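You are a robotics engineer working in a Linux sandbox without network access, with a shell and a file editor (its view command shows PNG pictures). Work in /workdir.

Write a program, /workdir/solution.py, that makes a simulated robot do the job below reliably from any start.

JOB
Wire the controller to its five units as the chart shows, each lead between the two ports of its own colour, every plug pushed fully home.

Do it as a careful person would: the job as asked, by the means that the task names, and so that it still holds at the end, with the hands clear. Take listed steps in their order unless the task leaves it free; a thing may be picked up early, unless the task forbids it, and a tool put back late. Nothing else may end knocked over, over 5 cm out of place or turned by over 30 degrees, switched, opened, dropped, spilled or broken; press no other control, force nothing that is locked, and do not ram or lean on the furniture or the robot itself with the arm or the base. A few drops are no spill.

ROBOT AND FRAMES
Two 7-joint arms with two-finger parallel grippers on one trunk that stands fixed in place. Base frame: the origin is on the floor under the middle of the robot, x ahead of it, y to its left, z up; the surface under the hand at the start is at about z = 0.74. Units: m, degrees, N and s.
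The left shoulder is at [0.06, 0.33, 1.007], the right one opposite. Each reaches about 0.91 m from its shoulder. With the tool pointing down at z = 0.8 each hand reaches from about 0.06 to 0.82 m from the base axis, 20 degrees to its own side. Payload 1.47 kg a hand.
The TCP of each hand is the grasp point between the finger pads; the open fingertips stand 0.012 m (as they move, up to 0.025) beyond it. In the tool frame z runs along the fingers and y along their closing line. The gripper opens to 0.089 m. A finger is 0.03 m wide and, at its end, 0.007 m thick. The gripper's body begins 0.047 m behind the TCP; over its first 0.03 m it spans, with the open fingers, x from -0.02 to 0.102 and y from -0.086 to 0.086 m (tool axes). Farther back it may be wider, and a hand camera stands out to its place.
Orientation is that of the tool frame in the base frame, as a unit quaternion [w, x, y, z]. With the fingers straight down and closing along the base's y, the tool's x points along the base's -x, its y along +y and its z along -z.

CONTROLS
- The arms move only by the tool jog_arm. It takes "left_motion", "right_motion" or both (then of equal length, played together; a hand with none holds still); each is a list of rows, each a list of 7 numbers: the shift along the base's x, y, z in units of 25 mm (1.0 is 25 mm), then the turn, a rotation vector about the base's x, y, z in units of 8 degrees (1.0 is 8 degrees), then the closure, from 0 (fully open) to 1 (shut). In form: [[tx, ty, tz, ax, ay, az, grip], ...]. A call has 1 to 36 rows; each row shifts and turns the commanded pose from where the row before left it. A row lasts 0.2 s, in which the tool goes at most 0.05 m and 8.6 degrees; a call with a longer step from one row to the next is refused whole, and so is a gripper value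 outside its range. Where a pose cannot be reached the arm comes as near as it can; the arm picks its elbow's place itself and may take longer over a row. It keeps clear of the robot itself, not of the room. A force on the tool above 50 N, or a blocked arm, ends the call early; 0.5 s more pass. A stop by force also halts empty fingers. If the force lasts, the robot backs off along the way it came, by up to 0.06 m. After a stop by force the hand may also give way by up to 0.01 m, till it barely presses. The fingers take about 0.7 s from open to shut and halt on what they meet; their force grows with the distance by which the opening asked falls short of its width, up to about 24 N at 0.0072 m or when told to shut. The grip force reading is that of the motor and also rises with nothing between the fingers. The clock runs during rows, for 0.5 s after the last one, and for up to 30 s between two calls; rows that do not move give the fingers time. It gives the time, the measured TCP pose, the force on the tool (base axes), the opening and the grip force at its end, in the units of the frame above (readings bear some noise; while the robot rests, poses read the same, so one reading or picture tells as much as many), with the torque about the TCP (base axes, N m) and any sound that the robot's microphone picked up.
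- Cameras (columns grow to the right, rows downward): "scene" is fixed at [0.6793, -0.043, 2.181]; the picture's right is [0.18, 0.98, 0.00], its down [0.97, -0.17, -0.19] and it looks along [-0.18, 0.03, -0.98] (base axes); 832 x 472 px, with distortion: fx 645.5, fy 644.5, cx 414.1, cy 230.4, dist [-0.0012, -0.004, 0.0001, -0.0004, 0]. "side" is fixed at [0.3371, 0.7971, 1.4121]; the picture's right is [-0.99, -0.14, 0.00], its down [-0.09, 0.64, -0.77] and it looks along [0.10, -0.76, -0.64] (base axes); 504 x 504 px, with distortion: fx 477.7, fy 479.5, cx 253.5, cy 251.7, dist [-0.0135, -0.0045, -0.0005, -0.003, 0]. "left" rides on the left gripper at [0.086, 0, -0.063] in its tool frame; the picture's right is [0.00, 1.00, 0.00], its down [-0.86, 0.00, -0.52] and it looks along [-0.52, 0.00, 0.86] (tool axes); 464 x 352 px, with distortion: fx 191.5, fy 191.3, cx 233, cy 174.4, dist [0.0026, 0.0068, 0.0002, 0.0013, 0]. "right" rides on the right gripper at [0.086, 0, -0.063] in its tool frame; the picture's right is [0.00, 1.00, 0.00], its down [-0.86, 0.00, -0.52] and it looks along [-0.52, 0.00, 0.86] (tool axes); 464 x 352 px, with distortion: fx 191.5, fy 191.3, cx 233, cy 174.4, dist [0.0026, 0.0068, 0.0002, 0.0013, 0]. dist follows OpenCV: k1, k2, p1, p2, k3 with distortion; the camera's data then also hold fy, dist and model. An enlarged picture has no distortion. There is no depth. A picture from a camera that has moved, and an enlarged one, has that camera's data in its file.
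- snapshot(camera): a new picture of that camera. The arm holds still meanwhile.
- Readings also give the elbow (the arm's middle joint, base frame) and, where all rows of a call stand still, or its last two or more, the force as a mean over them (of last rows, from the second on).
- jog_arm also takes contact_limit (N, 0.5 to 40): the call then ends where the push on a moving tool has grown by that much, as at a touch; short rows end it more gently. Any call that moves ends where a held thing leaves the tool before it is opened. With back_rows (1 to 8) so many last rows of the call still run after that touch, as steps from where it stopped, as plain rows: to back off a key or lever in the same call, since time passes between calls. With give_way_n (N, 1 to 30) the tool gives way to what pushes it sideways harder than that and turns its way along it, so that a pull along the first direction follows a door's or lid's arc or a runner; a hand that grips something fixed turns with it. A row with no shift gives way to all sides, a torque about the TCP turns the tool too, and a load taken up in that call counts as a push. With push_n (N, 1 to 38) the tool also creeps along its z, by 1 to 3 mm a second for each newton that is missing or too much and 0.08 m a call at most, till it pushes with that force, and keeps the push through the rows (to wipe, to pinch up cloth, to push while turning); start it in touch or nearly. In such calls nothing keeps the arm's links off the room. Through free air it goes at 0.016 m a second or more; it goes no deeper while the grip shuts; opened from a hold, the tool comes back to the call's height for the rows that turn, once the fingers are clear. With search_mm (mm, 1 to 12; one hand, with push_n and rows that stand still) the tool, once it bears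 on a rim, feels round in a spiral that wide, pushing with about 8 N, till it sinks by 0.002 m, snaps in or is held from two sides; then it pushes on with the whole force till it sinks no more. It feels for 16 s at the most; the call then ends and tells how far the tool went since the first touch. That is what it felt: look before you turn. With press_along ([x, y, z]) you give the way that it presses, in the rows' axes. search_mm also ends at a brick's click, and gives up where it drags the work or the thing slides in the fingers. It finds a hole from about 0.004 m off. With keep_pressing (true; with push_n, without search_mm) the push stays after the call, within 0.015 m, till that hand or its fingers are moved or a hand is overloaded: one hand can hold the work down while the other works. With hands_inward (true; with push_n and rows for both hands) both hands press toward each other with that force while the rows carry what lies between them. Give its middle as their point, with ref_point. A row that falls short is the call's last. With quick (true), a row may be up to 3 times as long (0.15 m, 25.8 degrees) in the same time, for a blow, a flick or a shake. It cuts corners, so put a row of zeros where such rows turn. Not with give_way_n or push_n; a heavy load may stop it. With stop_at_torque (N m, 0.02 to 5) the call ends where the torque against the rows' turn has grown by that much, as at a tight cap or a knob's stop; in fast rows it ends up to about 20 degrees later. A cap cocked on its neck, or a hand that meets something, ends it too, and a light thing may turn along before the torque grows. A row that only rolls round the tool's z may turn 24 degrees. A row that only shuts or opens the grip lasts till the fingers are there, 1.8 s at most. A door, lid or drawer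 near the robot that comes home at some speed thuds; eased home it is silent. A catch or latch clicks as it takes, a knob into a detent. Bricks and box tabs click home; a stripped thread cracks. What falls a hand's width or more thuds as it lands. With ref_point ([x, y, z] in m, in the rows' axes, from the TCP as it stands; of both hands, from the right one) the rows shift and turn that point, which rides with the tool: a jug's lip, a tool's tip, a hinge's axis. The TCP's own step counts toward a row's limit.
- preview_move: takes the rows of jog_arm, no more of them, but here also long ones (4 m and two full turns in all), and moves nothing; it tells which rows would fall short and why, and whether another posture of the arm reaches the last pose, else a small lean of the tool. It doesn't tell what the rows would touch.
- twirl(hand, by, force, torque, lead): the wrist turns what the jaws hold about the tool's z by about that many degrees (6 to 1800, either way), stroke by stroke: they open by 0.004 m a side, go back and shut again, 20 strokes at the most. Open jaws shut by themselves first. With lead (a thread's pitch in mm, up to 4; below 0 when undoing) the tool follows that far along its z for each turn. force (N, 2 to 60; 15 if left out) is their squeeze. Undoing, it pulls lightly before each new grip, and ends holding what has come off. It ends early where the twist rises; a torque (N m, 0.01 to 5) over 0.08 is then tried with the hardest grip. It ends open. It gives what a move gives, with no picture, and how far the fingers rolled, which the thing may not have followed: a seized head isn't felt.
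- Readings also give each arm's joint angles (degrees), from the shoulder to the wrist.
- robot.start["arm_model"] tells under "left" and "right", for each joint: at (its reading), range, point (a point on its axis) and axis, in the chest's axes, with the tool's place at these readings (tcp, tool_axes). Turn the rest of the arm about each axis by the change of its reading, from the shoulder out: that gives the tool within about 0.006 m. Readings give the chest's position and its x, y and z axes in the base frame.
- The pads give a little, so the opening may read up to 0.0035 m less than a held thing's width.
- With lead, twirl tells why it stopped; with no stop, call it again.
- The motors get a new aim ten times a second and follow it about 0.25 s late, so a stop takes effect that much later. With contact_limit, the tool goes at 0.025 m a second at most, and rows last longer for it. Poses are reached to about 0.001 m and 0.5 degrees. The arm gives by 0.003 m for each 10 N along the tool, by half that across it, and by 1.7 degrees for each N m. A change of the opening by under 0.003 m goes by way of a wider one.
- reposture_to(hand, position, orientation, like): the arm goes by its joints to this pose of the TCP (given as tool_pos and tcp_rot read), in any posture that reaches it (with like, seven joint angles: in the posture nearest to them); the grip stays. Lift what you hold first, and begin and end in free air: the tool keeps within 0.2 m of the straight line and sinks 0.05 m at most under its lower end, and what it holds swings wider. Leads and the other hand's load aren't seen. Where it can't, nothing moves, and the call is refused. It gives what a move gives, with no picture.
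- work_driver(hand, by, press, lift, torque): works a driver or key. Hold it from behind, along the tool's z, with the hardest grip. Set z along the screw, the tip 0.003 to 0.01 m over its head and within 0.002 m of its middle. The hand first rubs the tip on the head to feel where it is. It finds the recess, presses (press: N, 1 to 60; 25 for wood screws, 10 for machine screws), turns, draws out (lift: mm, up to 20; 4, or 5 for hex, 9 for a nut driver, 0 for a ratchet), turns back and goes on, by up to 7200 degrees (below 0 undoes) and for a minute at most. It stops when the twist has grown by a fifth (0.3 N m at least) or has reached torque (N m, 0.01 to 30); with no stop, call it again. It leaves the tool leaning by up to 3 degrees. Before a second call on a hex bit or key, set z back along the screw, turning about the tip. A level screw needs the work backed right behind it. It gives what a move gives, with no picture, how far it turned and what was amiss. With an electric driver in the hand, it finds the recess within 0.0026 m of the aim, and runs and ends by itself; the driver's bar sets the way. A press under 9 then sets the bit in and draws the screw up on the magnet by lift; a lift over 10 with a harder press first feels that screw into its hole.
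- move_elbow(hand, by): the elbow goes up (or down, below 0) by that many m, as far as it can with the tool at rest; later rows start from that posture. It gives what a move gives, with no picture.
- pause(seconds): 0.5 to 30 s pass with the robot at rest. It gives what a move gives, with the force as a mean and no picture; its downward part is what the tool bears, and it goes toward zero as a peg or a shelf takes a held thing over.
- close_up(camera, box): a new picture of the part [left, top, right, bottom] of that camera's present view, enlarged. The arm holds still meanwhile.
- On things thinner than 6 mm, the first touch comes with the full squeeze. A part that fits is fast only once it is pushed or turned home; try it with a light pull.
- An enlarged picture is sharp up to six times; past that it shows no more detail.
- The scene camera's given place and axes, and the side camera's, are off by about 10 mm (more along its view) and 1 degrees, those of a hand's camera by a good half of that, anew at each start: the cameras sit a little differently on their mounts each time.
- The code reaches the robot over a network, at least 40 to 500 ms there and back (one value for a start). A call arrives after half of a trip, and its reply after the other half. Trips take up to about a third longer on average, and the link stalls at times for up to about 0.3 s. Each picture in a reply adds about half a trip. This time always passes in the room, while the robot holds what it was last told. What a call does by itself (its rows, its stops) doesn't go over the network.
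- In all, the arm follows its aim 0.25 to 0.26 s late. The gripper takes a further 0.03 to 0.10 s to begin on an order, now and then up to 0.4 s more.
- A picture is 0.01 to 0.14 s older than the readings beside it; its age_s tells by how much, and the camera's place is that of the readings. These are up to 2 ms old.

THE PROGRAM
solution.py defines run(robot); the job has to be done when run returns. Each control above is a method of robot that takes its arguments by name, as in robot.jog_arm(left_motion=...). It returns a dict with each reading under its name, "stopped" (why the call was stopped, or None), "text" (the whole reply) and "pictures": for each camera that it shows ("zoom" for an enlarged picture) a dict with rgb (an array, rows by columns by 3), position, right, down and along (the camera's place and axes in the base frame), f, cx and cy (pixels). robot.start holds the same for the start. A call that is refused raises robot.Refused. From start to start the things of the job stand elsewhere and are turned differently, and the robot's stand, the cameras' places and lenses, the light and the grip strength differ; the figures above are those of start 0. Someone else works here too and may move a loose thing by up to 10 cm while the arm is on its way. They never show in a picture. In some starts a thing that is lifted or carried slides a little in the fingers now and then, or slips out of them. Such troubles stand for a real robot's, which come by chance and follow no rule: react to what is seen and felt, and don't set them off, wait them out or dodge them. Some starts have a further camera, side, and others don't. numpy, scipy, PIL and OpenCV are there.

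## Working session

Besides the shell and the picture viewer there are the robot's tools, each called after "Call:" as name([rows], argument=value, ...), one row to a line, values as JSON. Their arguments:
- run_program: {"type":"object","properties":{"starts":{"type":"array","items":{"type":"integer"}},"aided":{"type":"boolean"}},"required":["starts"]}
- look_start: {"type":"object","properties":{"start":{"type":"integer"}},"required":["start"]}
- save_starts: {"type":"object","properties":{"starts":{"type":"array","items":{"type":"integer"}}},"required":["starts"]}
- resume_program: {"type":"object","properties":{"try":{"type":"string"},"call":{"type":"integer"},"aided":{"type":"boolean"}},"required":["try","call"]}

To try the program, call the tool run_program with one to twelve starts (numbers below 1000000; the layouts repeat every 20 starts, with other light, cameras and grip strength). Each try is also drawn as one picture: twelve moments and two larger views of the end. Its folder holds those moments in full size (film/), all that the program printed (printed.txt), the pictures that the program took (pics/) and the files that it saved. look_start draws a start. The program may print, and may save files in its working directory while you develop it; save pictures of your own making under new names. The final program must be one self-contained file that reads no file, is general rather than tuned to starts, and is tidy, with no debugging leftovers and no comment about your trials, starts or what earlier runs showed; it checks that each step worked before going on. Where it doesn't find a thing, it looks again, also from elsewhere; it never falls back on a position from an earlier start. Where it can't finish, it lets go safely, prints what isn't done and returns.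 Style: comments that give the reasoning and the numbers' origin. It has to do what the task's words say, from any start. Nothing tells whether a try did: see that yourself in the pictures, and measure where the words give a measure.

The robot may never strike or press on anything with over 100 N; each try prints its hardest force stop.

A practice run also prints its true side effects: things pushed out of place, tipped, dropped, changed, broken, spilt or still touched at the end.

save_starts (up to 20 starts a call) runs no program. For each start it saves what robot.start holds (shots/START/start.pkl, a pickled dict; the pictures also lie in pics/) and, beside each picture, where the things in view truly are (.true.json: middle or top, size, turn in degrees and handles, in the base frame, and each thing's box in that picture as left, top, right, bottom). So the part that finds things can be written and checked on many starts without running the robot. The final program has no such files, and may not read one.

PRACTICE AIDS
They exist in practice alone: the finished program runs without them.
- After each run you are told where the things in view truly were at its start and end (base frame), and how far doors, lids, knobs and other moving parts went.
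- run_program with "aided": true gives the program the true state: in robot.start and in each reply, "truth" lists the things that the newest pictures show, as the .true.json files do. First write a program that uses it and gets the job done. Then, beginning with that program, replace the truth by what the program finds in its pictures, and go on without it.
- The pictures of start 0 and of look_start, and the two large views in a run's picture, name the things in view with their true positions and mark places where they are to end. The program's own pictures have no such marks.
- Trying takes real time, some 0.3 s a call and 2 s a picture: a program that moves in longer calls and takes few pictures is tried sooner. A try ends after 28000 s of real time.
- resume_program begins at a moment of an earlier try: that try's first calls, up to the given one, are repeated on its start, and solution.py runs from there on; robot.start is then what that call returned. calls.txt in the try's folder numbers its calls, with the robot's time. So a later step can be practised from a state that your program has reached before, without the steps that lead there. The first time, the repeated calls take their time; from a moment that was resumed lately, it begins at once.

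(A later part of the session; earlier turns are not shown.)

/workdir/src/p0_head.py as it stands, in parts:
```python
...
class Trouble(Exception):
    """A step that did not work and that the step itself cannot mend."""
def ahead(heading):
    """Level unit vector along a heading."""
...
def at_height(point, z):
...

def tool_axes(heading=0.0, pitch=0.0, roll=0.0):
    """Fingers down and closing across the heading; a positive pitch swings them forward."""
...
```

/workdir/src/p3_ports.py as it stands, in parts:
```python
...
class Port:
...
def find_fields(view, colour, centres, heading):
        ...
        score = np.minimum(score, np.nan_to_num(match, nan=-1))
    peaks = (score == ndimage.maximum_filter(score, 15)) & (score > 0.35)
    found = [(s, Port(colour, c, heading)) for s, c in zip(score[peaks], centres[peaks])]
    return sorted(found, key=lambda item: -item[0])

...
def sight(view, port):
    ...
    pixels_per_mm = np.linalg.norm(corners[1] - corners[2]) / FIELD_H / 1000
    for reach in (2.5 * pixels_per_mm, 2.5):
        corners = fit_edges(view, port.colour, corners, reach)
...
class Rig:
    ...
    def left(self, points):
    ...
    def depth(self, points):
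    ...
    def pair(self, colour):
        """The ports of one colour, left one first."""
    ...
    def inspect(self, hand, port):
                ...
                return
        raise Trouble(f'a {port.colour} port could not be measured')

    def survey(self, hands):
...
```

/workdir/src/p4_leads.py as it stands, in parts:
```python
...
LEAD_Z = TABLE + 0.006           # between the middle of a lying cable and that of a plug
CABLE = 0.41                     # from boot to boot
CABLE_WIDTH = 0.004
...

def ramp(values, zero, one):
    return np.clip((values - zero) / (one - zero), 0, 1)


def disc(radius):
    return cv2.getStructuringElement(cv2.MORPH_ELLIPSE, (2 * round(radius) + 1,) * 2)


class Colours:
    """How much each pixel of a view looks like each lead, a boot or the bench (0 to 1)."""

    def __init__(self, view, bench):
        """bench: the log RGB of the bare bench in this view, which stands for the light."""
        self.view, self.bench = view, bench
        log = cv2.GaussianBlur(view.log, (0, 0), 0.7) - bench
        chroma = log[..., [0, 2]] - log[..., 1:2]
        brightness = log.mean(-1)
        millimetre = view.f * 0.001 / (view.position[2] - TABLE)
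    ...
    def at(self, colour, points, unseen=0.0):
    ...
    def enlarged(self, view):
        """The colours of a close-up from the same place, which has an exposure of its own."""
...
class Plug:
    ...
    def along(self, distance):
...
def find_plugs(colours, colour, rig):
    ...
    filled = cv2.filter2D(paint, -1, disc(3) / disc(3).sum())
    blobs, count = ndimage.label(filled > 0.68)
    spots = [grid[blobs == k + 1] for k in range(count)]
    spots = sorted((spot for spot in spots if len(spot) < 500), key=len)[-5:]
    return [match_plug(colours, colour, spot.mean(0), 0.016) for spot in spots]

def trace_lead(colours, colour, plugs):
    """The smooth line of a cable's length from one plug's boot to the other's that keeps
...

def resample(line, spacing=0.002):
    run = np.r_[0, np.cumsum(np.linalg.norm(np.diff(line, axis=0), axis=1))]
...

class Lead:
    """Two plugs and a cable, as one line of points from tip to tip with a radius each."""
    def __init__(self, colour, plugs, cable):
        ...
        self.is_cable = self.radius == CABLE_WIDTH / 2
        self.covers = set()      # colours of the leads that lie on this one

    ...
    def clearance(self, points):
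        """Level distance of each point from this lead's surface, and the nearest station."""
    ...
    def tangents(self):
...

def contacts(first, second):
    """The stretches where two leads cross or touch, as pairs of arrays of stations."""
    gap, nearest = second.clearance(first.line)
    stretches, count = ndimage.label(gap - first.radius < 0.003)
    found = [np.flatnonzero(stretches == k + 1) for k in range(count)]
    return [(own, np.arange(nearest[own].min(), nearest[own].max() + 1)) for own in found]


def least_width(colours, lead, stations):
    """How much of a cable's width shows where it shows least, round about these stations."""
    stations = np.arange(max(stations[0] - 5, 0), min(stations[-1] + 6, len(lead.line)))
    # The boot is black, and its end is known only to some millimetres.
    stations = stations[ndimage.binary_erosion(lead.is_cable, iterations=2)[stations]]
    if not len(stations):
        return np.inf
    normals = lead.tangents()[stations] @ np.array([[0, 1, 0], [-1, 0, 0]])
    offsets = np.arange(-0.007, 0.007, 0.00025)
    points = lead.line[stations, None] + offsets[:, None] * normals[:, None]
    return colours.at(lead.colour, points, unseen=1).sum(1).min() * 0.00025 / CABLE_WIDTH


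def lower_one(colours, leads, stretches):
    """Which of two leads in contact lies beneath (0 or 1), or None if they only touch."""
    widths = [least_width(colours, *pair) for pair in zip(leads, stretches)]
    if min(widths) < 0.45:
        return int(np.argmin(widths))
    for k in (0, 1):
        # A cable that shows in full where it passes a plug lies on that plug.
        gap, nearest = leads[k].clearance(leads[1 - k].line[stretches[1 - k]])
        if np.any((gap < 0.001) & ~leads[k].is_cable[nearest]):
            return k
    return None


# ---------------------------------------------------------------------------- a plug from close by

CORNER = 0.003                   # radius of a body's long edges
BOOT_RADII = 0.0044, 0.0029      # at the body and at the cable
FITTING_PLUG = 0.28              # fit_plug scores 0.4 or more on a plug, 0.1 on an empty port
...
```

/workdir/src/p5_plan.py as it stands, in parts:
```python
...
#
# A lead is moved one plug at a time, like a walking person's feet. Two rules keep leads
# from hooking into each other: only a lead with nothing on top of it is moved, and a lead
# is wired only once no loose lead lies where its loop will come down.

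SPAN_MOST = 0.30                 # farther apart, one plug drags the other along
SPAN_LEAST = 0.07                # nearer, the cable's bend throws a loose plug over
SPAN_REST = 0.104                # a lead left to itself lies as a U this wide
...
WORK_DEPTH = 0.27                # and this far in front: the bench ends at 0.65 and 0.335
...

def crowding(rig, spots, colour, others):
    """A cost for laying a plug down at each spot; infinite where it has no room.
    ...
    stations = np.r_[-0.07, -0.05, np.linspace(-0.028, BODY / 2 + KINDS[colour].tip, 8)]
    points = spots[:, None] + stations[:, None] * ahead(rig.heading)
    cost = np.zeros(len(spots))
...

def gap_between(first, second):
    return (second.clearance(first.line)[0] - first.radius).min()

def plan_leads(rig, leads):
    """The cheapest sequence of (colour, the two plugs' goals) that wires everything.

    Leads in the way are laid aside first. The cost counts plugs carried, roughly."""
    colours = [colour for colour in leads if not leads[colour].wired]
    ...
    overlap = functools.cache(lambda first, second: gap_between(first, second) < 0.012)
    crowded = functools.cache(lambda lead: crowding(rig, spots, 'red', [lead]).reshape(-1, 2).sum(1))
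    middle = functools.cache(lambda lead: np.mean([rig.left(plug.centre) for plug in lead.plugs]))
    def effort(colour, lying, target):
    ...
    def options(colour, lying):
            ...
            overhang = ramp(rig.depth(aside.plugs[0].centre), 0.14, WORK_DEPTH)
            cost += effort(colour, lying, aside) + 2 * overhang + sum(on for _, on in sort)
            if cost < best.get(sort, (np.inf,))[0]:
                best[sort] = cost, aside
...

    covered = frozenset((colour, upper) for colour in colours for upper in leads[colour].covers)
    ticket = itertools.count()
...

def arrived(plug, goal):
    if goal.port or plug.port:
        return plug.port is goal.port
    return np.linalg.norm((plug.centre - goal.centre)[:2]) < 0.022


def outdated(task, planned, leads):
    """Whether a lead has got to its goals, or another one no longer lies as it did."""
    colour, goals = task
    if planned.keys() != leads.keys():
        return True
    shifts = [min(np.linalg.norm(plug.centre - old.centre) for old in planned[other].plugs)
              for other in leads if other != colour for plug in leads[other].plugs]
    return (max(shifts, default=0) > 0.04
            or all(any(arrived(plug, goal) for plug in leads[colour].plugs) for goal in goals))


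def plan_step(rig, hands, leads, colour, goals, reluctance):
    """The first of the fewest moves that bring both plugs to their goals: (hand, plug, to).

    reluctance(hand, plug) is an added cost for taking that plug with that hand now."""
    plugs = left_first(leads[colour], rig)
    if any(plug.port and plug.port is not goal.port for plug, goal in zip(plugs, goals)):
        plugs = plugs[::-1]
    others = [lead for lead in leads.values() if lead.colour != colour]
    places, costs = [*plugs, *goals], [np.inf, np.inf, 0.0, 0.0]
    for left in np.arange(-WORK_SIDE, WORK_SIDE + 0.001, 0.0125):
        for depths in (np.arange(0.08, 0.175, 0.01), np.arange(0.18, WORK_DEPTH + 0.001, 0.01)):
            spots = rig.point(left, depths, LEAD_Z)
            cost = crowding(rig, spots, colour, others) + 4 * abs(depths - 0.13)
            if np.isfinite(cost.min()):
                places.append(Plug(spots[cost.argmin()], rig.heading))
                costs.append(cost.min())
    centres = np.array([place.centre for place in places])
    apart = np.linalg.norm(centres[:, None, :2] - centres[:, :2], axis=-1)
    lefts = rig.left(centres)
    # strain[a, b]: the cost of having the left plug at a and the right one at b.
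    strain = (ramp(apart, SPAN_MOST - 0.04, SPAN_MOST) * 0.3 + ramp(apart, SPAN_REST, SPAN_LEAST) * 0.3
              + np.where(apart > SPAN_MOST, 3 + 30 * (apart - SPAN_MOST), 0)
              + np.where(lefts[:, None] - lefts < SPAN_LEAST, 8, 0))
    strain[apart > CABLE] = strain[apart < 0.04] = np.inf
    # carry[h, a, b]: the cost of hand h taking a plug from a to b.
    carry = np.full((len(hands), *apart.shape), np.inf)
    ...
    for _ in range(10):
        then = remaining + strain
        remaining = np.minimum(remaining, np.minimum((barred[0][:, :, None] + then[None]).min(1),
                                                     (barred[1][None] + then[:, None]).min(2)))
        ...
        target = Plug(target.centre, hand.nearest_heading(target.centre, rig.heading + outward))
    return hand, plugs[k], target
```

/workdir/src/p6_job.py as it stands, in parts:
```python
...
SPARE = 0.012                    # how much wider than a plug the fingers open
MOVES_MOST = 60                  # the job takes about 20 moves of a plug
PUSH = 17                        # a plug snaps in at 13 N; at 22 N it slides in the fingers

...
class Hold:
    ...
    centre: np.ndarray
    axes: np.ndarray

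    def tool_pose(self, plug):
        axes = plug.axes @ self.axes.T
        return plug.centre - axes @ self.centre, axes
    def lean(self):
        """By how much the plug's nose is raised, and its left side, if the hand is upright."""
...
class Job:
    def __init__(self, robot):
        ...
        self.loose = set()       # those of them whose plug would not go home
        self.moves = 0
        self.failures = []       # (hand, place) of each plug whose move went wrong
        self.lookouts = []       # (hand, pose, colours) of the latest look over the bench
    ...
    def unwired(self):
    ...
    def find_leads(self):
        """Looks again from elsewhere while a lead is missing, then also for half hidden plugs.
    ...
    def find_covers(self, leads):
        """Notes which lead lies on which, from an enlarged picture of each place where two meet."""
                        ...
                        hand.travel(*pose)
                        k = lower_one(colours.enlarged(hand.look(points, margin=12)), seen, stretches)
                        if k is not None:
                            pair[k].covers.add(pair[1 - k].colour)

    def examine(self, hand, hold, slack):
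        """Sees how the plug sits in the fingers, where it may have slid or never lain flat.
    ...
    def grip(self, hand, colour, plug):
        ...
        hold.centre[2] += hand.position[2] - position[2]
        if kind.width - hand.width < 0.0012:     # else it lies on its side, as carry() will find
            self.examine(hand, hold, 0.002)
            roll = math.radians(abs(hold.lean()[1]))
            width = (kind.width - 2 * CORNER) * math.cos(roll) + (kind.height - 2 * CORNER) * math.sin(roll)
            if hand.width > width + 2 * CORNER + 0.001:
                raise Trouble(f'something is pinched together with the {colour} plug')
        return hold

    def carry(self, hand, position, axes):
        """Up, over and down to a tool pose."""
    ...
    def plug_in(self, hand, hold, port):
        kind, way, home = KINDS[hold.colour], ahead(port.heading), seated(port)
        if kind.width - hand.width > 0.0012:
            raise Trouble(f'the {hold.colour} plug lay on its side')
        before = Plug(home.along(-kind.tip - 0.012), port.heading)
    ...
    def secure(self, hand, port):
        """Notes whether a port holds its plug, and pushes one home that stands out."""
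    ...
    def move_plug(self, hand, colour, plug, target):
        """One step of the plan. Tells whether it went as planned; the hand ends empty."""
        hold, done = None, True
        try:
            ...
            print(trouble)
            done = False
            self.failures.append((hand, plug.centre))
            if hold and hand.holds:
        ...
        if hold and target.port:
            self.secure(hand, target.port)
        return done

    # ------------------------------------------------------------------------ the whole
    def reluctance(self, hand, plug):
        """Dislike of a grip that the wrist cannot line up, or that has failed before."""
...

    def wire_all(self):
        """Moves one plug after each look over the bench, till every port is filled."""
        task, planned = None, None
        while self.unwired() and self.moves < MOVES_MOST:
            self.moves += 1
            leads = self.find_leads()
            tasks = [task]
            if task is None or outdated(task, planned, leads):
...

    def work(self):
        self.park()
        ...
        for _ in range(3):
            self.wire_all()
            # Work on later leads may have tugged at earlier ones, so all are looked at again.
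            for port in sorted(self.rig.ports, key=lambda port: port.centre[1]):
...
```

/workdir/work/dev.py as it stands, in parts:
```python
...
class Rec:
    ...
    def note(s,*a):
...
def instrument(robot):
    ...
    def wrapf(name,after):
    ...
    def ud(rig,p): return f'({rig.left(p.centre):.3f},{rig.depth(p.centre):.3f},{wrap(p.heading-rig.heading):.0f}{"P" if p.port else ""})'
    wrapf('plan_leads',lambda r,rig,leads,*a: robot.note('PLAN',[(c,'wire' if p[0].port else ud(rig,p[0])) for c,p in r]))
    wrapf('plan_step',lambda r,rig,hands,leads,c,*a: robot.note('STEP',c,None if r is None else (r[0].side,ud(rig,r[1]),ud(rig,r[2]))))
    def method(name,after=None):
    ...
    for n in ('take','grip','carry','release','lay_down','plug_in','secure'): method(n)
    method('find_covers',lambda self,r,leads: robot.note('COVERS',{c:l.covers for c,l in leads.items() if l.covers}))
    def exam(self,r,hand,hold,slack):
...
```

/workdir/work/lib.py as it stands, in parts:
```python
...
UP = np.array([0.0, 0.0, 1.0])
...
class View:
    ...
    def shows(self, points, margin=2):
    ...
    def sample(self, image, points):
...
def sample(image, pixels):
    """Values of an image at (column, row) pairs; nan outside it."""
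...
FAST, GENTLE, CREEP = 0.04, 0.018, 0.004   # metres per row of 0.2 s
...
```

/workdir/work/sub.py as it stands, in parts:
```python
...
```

View /workdir/work/m.png

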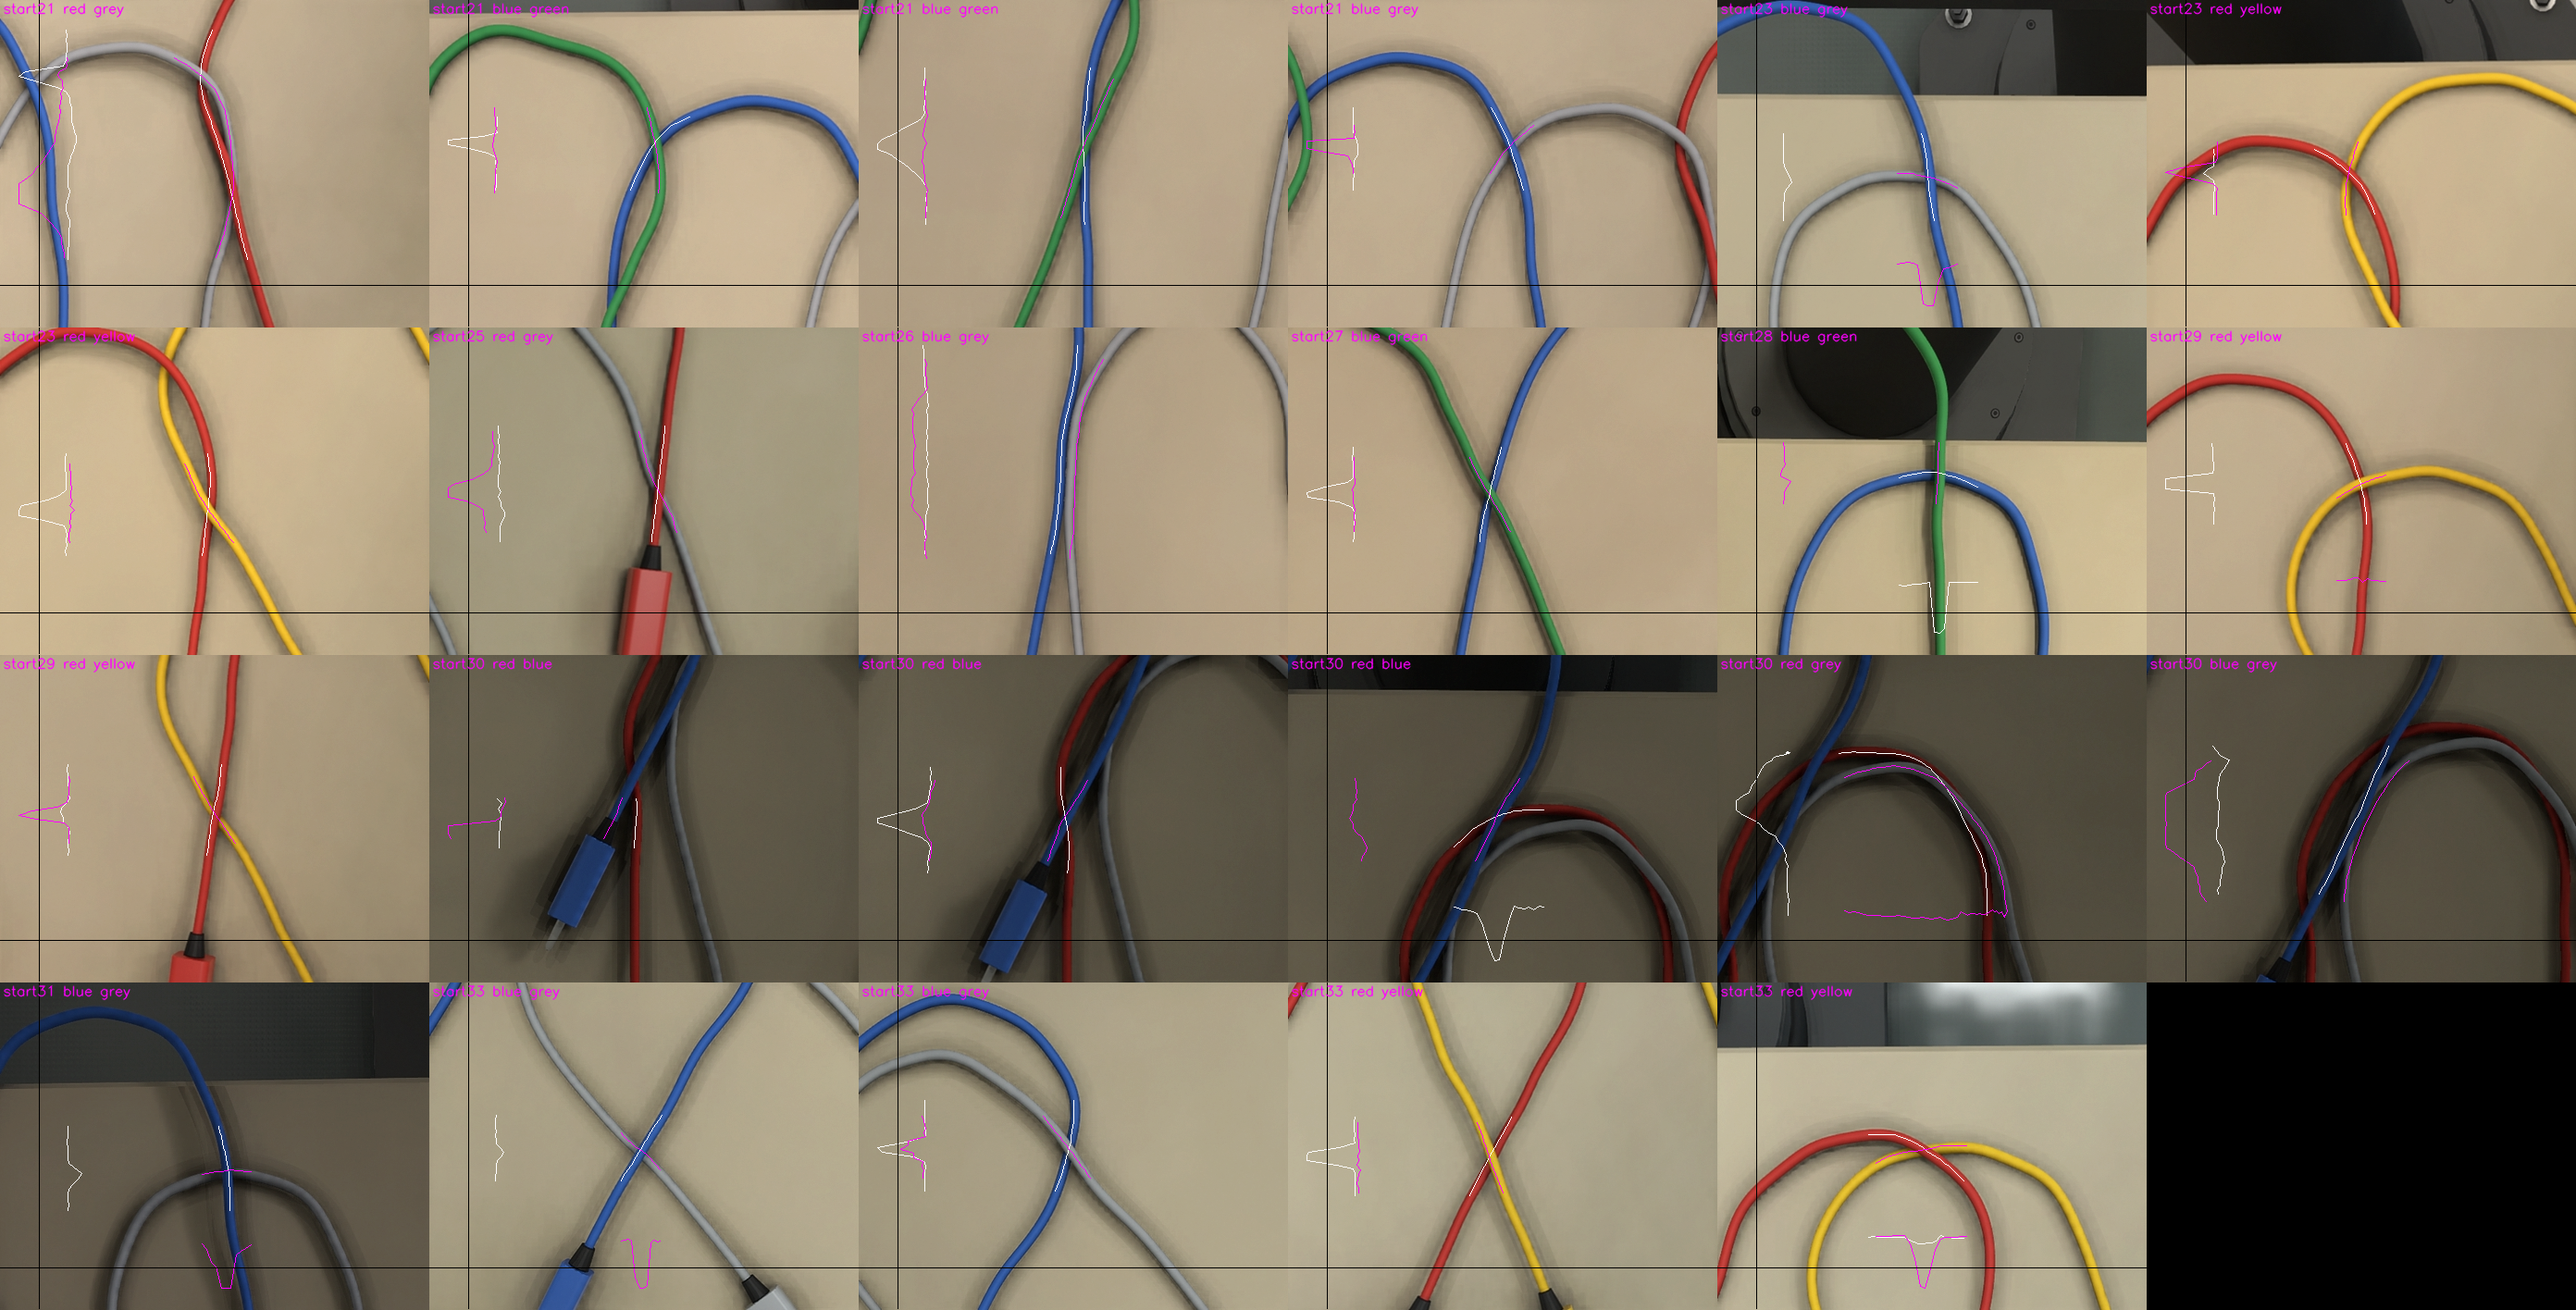

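```bash
cd /workdir/work; cp -r ../src src_014; cat > p1.py <<'E'
from sub import sub
import re
sub('src/p3_ports.py',
("""    peaks = (score == ndimage.maximum_filter(score, 15)) & (score > 0.35)
    found = [(s, Port(colour, c, heading)) for s, c in zip(score[peaks], centres[peaks])]
""","""    # The score stays level for 3 mm to either side, so the middle of each patch is taken.
    found = [(score[patch].max(), Port(colour, centres[patch].mean(0), heading))
             for patch in patches(score > 0.35)]
"""),
("for reach in (2.5 * pixels_per_mm, 2.5):","for reach in (3 * pixels_per_mm, 2.5):"),
("""        raise Trouble(f'a {port.colour} port could not be measured')
""","""        self.ports.remove(port)  # it is looked for anew in the next round
"""))
sub('src/p0_head.py',
("""def tool_axes(""",'''def ramp(values, zero, one):
    return np.clip((values - zero) / (one - zero), 0, 1)


def patches(mask):
    """The connected parts of a mask, each as a mask of its own."""
    labels, count = ndimage.label(mask, np.ones((3,) * mask.ndim))
    return [labels == k + 1 for k in range(count)]


def resample(line, spacing=0.002):
    run = np.r_[0, np.cumsum(np.linalg.norm(np.diff(line, axis=0), axis=1))]
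    stations = np.linspace(0, run[-1], round(run[-1] / spacing) + 2)
    return np.stack([np.interp(stations, run, column) for column in line.T], -1)


def tool_axes('''))
s=open('/workdir/src/p4_leads.py').read()
s=s.replace('''def ramp(values, zero, one):
    return np.clip((values - zero) / (one - zero), 0, 1)


''','')
s=s.replace('''    blobs, count = ndimage.label(filled > 0.68)
    spots = [grid[blobs == k + 1] for k in range(count)]
''','''    spots = [grid[patch] for patch in patches(filled > 0.68)]
''')
a=s.index('def trace_lead'); b=s.index('def resample'); c=s.index('class Lead:'); d=s.index('def contacts'); e=s.index('# ---------------------------------------------------------------------------- a plug from')
lead=s[c:d].replace("self.covers = set()      # colours of the leads that lie on this one","self.covers = []         # (colour, point) wherever another lead lies on this one")
lead=lead.rstrip('\n')+'''

    def on_left(self, points):
        """Which points lie to the left of the line, seen from the first plug toward the second."""
        nearest = self.clearance(points)[1]
        way, offset = self.tangents()[nearest], points - self.line[nearest]
        return way[..., 0] * offset[..., 1] > way[..., 1] * offset[..., 0]


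'''
cross='''def contacts(first, second):
    """The stretches where two leads cross or touch, as pairs of arrays of stations."""
    gap, nearest = second.clearance(first.line)
    found = [np.flatnonzero(patch) for patch in patches(gap - first.radius < 0.003)]
    return [(own, np.arange(nearest[own].min(), nearest[own].max() + 1)) for own in found]


def hidden_places(colours, lead, stations, other):
    """Where a lead vanishes round about these stations, as (share that still shows, point)."""
    stations = np.arange(max(stations[0] - 5, 0), min(stations[-1] + 6, len(lead.line)))
    line = lead.line[stations]
    normals = lead.tangents()[stations] @ np.array([[0, 1, 0], [-1, 0, 0]])
    across = line[:, None] + np.arange(-0.007, 0.007, 0.00025)[:, None] * normals[:, None]
    shown = colours.at(lead.colour, across, unseen=1).sum(1) * 0.00025 / CABLE_WIDTH
    # A plug's boot and tip have no colour to go by. It is taken to lie beneath whatever runs
    # across it, unless that vanishes outright. The boot's end is known to some millimetres.
    plug = ~ndimage.binary_erosion(lead.is_cable, iterations=3)[stations]
    shown[plug] = np.where(other.clearance(line[plug])[0] < 0, 0.3, 1)
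    return [(shown[patch].min(), line[patch].mean(0)) for patch in patches(shown < 0.4)]


def crossings(colours, leads, stretches):
    """The crossings in one stretch of contact, as (the lower lead's index, point).

    A cable that passes beneath another one vanishes, while the upper one keeps at least half
    of its width. Two that are twisted round each other vanish in turn."""
    places = [(shown, k, point) for k in (0, 1)
              for shown, point in hidden_places(colours, leads[k], stretches[k], leads[1 - k])]
    found = []
    for _, k, point in sorted(places, key=lambda place: place[0]):
        if all(np.linalg.norm(point - known) > 0.012 for _, known in found):
            found.append((k, point))
    # A lead that leaves on the side it came from has not crossed once: that was a shadow.
    before, after = leads[1].on_left(leads[0].line[stretches[0][[0, -1]]])
    return [] if len(found) == 1 and before == after else found


'''
s=s[:a]+lead+s[a:b]+cross+s[e:]
open('/workdir/src/p4_leads.py','w').write(s)

sub('src/p5_plan.py',
('''def crowding(rig, spots, colour, others):''','''def crowding(spots, heading, colour, others):'''),
("stations[:, None] * ahead(rig.heading)","stations[:, None] * ahead(heading)"),
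("crowding(rig, spots, 'red', [lead])","crowding(spots, rig.heading, 'red', [lead])"),
("crowding(rig, spots, colour, others) + 4","crowding(spots, rig.heading, colour, others) + 4"),
('''def plan_leads(rig, leads):
    """The cheapest sequence of (colour, the two plugs' goals) that wires everything.

    Leads in the way are laid aside first. The cost counts plugs carried, roughly."""''',
'''def arrived(plug, goal):
    if goal.port or plug.port:
        return plug.port is goal.port
    return np.linalg.norm((plug.centre - goal.centre)[:2]) < 0.022


def reached(lead, goals):
    return all(any(arrived(plug, goal) for plug in lead.plugs) for goal in goals)


def above(leads, colour):
    """The colours that lie on a lead, or on those that do. Its own is among them if it is hooked."""
    found, new = set(), {colour}
    while new:
        new = {upper for lower in new for upper, _ in leads[lower].covers} - found
        found |= new
    return found


def loose_ends(leads):
    """Each end that lies on a lead which in turn lies on it, as far back as the end is free:
    (lead, plug, the point where it comes out from beneath, the leads that it then crosses)."""
    for colour, lead in leads.items():
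        hooked = above(leads, colour)
        if colour not in hooked:
            continue
        pinned = [lead.clearance(point)[1] for _, point in lead.covers]
        for plug, root, way in zip(lead.plugs, (min(pinned), max(pinned)), (-1, 1)):
            crossed = [other for other in leads.values() for upper, point in other.covers
                       if upper == colour and way * (lead.clearance(point)[1] - root) > 0]
            if not plug.port and any(other.colour in hooked for other in crossed):
                yield lead, plug, lead.line[root], crossed


def plan_unhooking(rig, hands, leads, reluctance):
    """The easiest move that takes a crossing out of a hook, as (hand, colour, plug, to).

    The free end is swung back, about the point where it is pinned, over the leads that it lies
    on. The side of a lead that it must come down on follows from how often it crosses it now."""
    options = [(np.inf, None)]
    for lead, plug, pivot, crossed in loose_ends(leads):
        others = [other for other in leads.values() if other is not lead]
        hooked, twin = above(leads, lead.colour), lead.plugs[plug is lead.plugs[0]]
        changes = np.arange(-0.05, 0.051, 0.01)
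        radii = np.maximum(np.linalg.norm((plug.centre - pivot)[:2]) + changes, 0.08)
        for heading in rig.heading + np.arange(-60, 61, 3):
            spots = at_height(pivot, LEAD_Z) + radii[:, None] * ahead(heading)
            strands = spots[:, None] - np.linspace(0, radii - 0.06, 30).T[..., None] * ahead(heading)
            span = np.linalg.norm((spots - twin.centre)[:, :2], axis=1)
            cost = (crowding(spots, heading, lead.colour, others) + strain(span) + 10 * abs(changes)
                    + abs(heading - rig.heading) / 60)
            for other in others:
                changed = other.on_left(spots) != other.on_left(plug.centre)
                still = (changed != crossed.count(other) % 2) & (other in crossed)
                still |= other.clearance(strands)[0].min(1) < 0
                cost[still] += np.inf if other.colour in hooked else 1
            cost[(rig.depth(spots) < 0.06) | (rig.depth(spots) > WORK_DEPTH)] = np.inf
            for hand in hands:
                target = Plug(spots[cost.argmin()], hand.nearest_heading(spots[cost.argmin()], heading))
                if hand.reaches(plug.centre) and hand.reaches(target.centre):
                    total = (cost.min() + reluctance(hand, plug) + abs(target.heading - heading) / 10
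                             + max(-hand.sign * target.centre[1], 0))
                    options.append((total, (hand, lead.colour, plug, target)))
    return min(options, key=lambda option: option[0])[1]


def plan_leads(rig, leads, impatience):
    """The cheapest sequence of (colour, the two plugs' goals) that wires everything.

    Leads in the way are laid aside first. The cost counts plugs carried, roughly, and
    impatience is added to it for each lead that is laid aside."""'''),
("""            cost += effort(colour, lying, aside) + 2 * overhang + sum(on for _, on in sort)
            if cost < best.get(sort, (np.inf,))[0]:""",
"""            cost += effort(colour, lying, aside) + 2 * overhang + sum(on for _, on in sort) + impatience
            if cost < best.get(sort, (np.inf,))[0] and not reached(lying[colour], aside.plugs):"""),
("for upper in leads[colour].covers)","for upper, _ in leads[colour].covers)"),
('''def arrived(plug, goal):
    if goal.port or plug.port:
        return plug.port is goal.port
    return np.linalg.norm((plug.centre - goal.centre)[:2]) < 0.022


def outdated''','def outdated'),
("""    return (max(shifts, default=0) > 0.04
            or all(any(arrived(plug, goal) for plug in leads[colour].plugs) for goal in goals))
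""","""    return max(shifts, default=0) > 0.04 or reached(leads[colour], goals)
"""),
("""    # strain[a, b]: the cost of having the left plug at a and the right one at b.
    strain = (ramp(apart, SPAN_MOST - 0.04, SPAN_MOST) * 0.3 + ramp(apart, SPAN_REST, SPAN_LEAST) * 0.3
              + np.where(apart > SPAN_MOST, 3 + 30 * (apart - SPAN_MOST), 0)
              + np.where(lefts[:, None] - lefts < SPAN_LEAST, 8, 0))
    strain[apart > CABLE] = strain[apart < 0.04] = np.inf
""","""    # stance[a, b]: the cost of having the left plug at a and the right one at b.
    stance = strain(apart) + np.where(lefts[:, None] - lefts < SPAN_LEAST, 8, 0)
"""),
("        then = remaining + strain\n        remaining =","        then = remaining + stance\n        remaining ="),
("    then = remaining + strain\n    first","    then = remaining + stance\n    first"),
('''def gap_between(''','''def strain(span):
    """A cost for having the two plugs of a lead so far apart."""
    cost = (0.3 * (ramp(span, SPAN_MOST - 0.04, SPAN_MOST) + ramp(span, SPAN_REST, SPAN_LEAST))
            + np.where(span > SPAN_MOST, 3 + 30 * (span - SPAN_MOST), 0))
    return np.where((span > CABLE) | (span < 0.04), np.inf, cost)


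def gap_between('''),
("""goals: (hand, plug, to).""","""goals, in the same form."""),
("return hand, plugs[k], target","return hand, colour, plugs[k], target"),
("""# A lead is moved one plug at a time, like a walking person's feet. Two rules keep leads
# from hooking into each other: only a lead with nothing on top of it is moved, and a lead
# is wired only once no loose lead lies where its loop will come down.""",
"""# A lead is moved one plug at a time, like a walking person's feet. Leads that are hooked into
# each other would pull their plugs out, so hooks are undone first. Two rules then keep new
# ones from forming: only a lead with nothing on top of it is moved, and a lead is wired only
# once no loose lead lies where its loop will come down."""))
sub('src/p6_job.py',
("""                        k = lower_one(colours.enlarged(hand.look(points, margin=12)), seen, stretches)
                        if k is not None:
                            pair[k].covers.add(pair[1 - k].colour)
""","""                        enlarged = colours.enlarged(hand.look(points, margin=12))
                        for k, point in crossings(enlarged, seen, stretches):
                            pair[k].covers.append((pair[1 - k].colour, point))
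"""))
E
python3 p1.py && cd .. && python3 work/build.py work/dev.py work/e11.py && cat > work/t_hook.py <<'E'
from replay import *
def draw(job,leads,step,label):
    rig=job.rig; sc=900
    U,Dp=np.meshgrid(np.arange(0.55,-0.55,-1/sc),np.arange(-0.0,0.4,1/sc)); P=rig.point(U,Dp,LEAD_Z)
    im=np.zeros(P.shape); best=np.full(U.shape,9.)
    for _,_,c in job.lookouts:
        v=c.view; d=abs(U-rig.left(v.position)); m=(d<best)&v.shows(P); im[m]=np.exp(v.sample(v.log,P[m])-c.bench+np.log(170)); best[m]=d[m]
    im=np.clip(im,0,255).astype(np.uint8)[...,::-1].copy()
    px=lambda p: (int((0.55-rig.left(p))*sc),int(rig.depth(p)*sc))
    B={'red':(0,0,255),'blue':(255,0,0),'yellow':(0,255,255),'green':(0,200,0),'grey':(255,255,255)}
    for c,l in leads.items():
        for up,p in l.covers: cv2.circle(im,px(p),9,B[up],2)
    if step:
        h,c,p,t=step; cv2.arrowedLine(im,px(p.centre),px(t.centre),(255,0,255),1); cv2.line(im,px(t.along(-0.018)),px(t.along(0.018)),B[c],9); label+=' '+h.side
    return im,label
if __name__=='__main__':
    ims=[];labs=[]
    for a in sys.argv[1:]:
        run,_,ns=a.partition(':'); D=load(run); S=surveys(D)
        for n in (ns or '0').split(','):
            job,leads=job_at(D,S[int(n)]); job.find_covers(leads)
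            t=time.time(); step=plan_unhooking(job.rig,job.hands,leads,job.reluctance)
            print(run,n,{c:[u for u,_ in l.covers] for c,l in leads.items() if l.covers},len(list(loose_ends(leads))),step and step[1],round(time.time()-t,1))
            im,l=draw(job,leads,step,f'{run} {n}'); ims.append(im); labs.append(l)
    mont(ims,'/workdir/work/m.png',2,labels=labs)
E
cd work; time python3 t_hook.py 014_start{21,23,25,26,27,28,29,30,31,32,33}
```

```text
014_start21 0 {'red': ['grey'], 'blue': ['green', 'green'], 'grey': ['red', 'blue']} 1 red 0.1
014_start23 0 {'red': ['yellow'], 'yellow': ['red'], 'grey': ['blue']} 2 yellow 0.2
014_start25 0 {'grey': ['red']} 0 None 0.0
014_start26 0 {} 0 None 0.0
014_start27 0 {'blue': ['green']} 0 None 0.0
014_start28 0 {'blue': ['green']} 0 None 0.0
014_start29 0 {'red': ['yellow'], 'yellow': ['red']} 2 red 0.2
014_start30 0 {'red': ['blue', 'blue', 'grey']} 0 None 0.0
014_start31 0 {'grey': ['blue']} 0 None 0.0
014_start32 0 {} 0 None 0.0
014_start33 0 {'red': ['yellow'], 'blue': ['grey'], 'yellow': ['red'], 'grey': ['blue']} 4 blue 0.4
real	1m19.353s
user	1m20.463s
sys	0m0.719s
```

View /workdir/work/m.png

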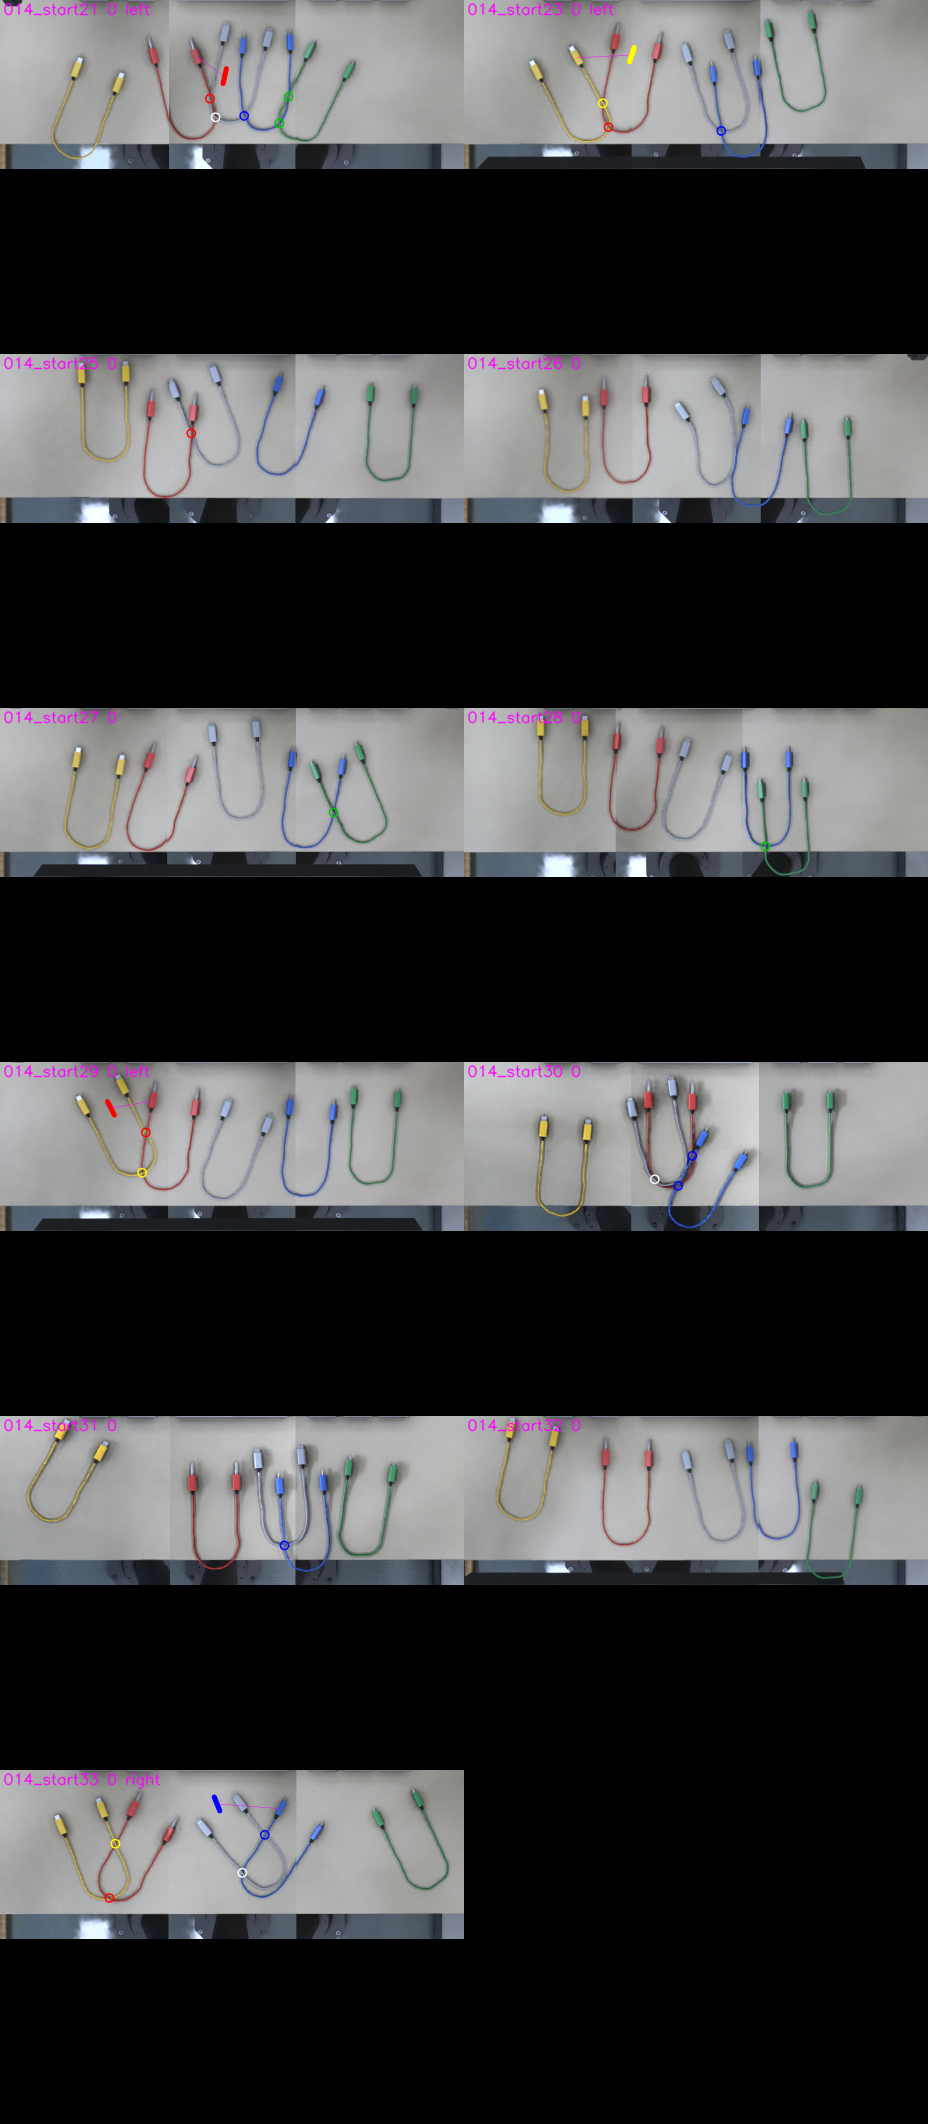

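```bash
cd /workdir/work; cat > p2.py <<'E'
from sub import sub
sub('src/p5_plan.py',
("""            if not plug.port and any(other.colour in hooked for other in crossed):
                yield""","""            # An end that comes round a whole loop cannot be swung like a straight one.
            length = abs(root - (way > 0) * len(lead.line)) * 0.002
            straight = length < 0.1 + np.linalg.norm(plug.centre - lead.line[root]) * 1.2
            if straight and not plug.port and any(other.colour in hooked for other in crossed):
                yield"""))
s=open('/workdir/src/p6_job.py').read()
a=s.index('    def wire_all(self):'); b=s.index('    def work(self):')
s=s[:a]+'''    def next_move(self, leads):
        """Keeps to the lead that is under way, and plans anew once it has arrived."""
        rig, hands = self.rig, self.hands
        if self.task and not outdated(self.task, self.planned, leads):
            if move := plan_step(rig, hands, leads, *self.task, self.reluctance):
                return move
        self.find_covers(leads)
        self.task, self.planned = None, leads
        # Long past the usual count of moves, clearing the way is evidently not helping.
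        impatience = max(0, self.moves - MOVES_MOST / 2) / 2
        for colour, goals in plan_leads(rig, leads, impatience):
            if leads[colour].covers and self.unhookings < UNHOOKINGS_MOST:
                if move := plan_unhooking(rig, hands, leads, self.reluctance):
                    self.unhookings += 1
                    return move
            if move := plan_step(rig, hands, leads, colour, goals, self.reluctance):
                self.task = colour, goals
                return move
        raise Trouble('no lead that is left can be seen and reached')

'''+s[b:]
open('/workdir/src/p6_job.py','w').write(s)
sub('src/p6_job.py',
("""            self.wire_all()
""","""            while self.unwired() and self.moves < MOVES_MOST:
                self.moves += 1
                self.move_plug(*self.next_move(self.find_leads()))
"""),
('''"""One step of the plan. Tells whether it went as planned; the hand ends empty."""
        hold, done = None, True''','''"""One step of the plan. Whatever goes wrong, the hand ends empty."""
        hold = None'''),
("""            done = False
""","""            self.task = None
"""),
("""            self.secure(hand, target.port)
        return done
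""","""            self.secure(hand, target.port)
"""),
("""        self.moves = 0
""","""        self.moves = self.unhookings = 0
        self.task = None         # (colour, goals of its plugs) of the lead that is under way
        self.planned = None      # the leads as they lay when that was chosen
"""),
("""MOVES_MOST = 60                  # the job takes about 20 moves of a plug
""","""MOVES_MOST = 80                  # the job takes 20 to 30 moves of a plug
UNHOOKINGS_MOST = 8              # a hook takes one move, and five leads have few of them
"""),
("""        if kind.width - hand.width < 0.0012:     # else it lies on its side, as carry() will find
            self.examine(hand, hold, 0.002)
            roll = math.radians(abs(hold.lean()[1]))
            width = (kind.width - 2 * CORNER) * math.cos(roll) + (kind.height - 2 * CORNER) * math.sin(roll)
            if hand.width > width + 2 * CORNER + 0.001:
                raise Trouble(f'something is pinched together with the {colour} plug')
""","""        hold.on_side = kind.width - hand.width > 0.0012
        if not hold.on_side:
            self.examine(hand, hold, 0.002)
"""),
("""    axes: np.ndarray

    def tool_pose""","""    axes: np.ndarray
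    on_side: bool = False        # a flat plug that the fingers hold by its top and bottom

    def tool_pose"""),
("""        if kind.width - hand.width < 0.0012:
            hand.move(position + 0.001 * UP, axes, CREEP, contact_limit=4)
        else:
            hand.move(position + (0.005 + (kind.width - kind.height) / 2) * UP, axes, CREEP, contact_limit=4)
""","""        height = 0.005 + (kind.width - kind.height) / 2 if hold.on_side else 0.001
        hand.move(position + height * UP, axes, CREEP, contact_limit=4)
"""),
("""        if kind.width - hand.width > 0.0012:
            raise Trouble(f'the {hold.colour} plug lay on its side')""","""        if hold.on_side:
            raise Trouble(f'the {hold.colour} plug lay on its side')"""))
sub('work/dev.py',
("(r[0].side,ud(rig,r[1]),ud(rig,r[2]))))","(r[0].side,ud(rig,r[2]),ud(rig,r[3]))))\n    wrapf('plan_unhooking',lambda r,rig,*a: robot.note('UNHOOK',None if r is None else (r[1],r[0].side,ud(rig,r[2]),ud(rig,r[3]))))"),
("{c:l.covers for c,l in leads.items() if l.covers}","{c:[u for u,_ in l.covers] for c,l in leads.items() if l.covers}"))
E
python3 p2.py && cd .. && python3 work/build.py work/dev.py work/e11.py && cd work && python3 t_hook.py 014_start21:0,4,6 014_start23:0,2 014_start29:0,2 014_start33:0,2,7; python3 t_24.py; python3 - <<'E'
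# widths at grip for each colour
import re,glob,collections
W=collections.defaultdict(list)
for f in glob.glob('/workdir/runs/014_*/dev.txt'):
    for l in open(f):
        m=re.search(r'HOLD (\w+) \[.*?\] \[.*?\] ([\d.]+)',l)
        if m: W[m[1]].append(float(m[2])*1000)
import numpy as np
for c,w in W.items(): print(c,len(w),np.percentile(w,[0,1,10,50,90,99,100]).round(1))
E
```

```text
014_start21 0 {'red': ['grey'], 'blue': ['green', 'green'], 'grey': ['red', 'blue']} 1 red 0.1
014_start21 4 {'red': ['grey'], 'grey': ['red', 'blue']} 1 red 0.1
014_start21 6 {'red': ['grey'], 'grey': ['red']} 1 red 0.1
014_start23 0 {'red': ['yellow'], 'yellow': ['red'], 'grey': ['blue']} 1 yellow 0.1
014_start23 2 {'red': ['yellow'], 'yellow': ['red'], 'grey': ['blue']} 1 yellow 0.1
014_start29 0 {'red': ['yellow'], 'yellow': ['red']} 1 red 0.1
014_start29 2 {'red': ['yellow'], 'yellow': ['red']} 1 red 0.1
014_start33 0 {'red': ['yellow'], 'blue': ['grey'], 'yellow': ['red'], 'grey': ['blue']} 2 blue 0.3
014_start33 2 {'red': ['yellow'], 'blue': ['grey'], 'yellow': ['red'], 'grey': ['blue']} 2 blue 0.2
014_start33 7 {'red': ['yellow'], 'yellow': ['red'], 'grey': ['blue', 'blue', 'blue']} 1 yellow 0.1
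{'left': array([ 0.004, -0.002,  0.01 , -0.001, -0.012, -0.008]), 'right': array([0., 0., 0., 0., 0., 0.])}
[('red', array([0.665, 0.136, 0.782])), ('blue', array([0.665, 0.089, 0.782])), ('yellow', array([0.665, 0.041, 0.782])), ('green', array([ 0.665, -0.007,  0.782])), ('blue', array([0.663, 0.254, 0.782])), ('red', array([0.664, 0.368, 0.782]))]
[0.664 0.368 0.782]
23 10.264428835369582 [[115.2, 148.1], [312.2, 150.3], [321.1, 256.6], [99.1, 253.9]]
23 2.5 [[115.2, 148.1], [312.2, 150.4], [321.1, 256.6], [99.2, 253.9]]
25 10.652232586714543 [[125.6, 153.1], [306.7, 154.7], [310.9, 265.3], [108.7, 263.4]]
25 2.5 [[125.6, 153.2], [306.7, 154.6], [310.9, 265.3], [108.6, 263.4]]
27 7.364173269439888 [[138.3, 156.0], [299.8, 158.3], [305.8, 234.5], [127.8, 232.1]]
27 2.5 [[138.3, 156.0], [299.8, 158.3], [305.7, 234.4], [127.8, 232.1]]
blue 60 [12.5 12.6 12.8 13.2 13.4 14.7 14.9]
green 53 [12.5 12.6 12.7 13.1 13.3 13.5 13.5]
yellow 187 [15.5 15.7 15.8 16.  16.2 16.3 16.4]
red 131 [15.7 15.7 15.8 16.  19.  20.  20. ]
grey 65 [16.5 16.5 16.8 17.1 17.3 17.5 17.8]
```

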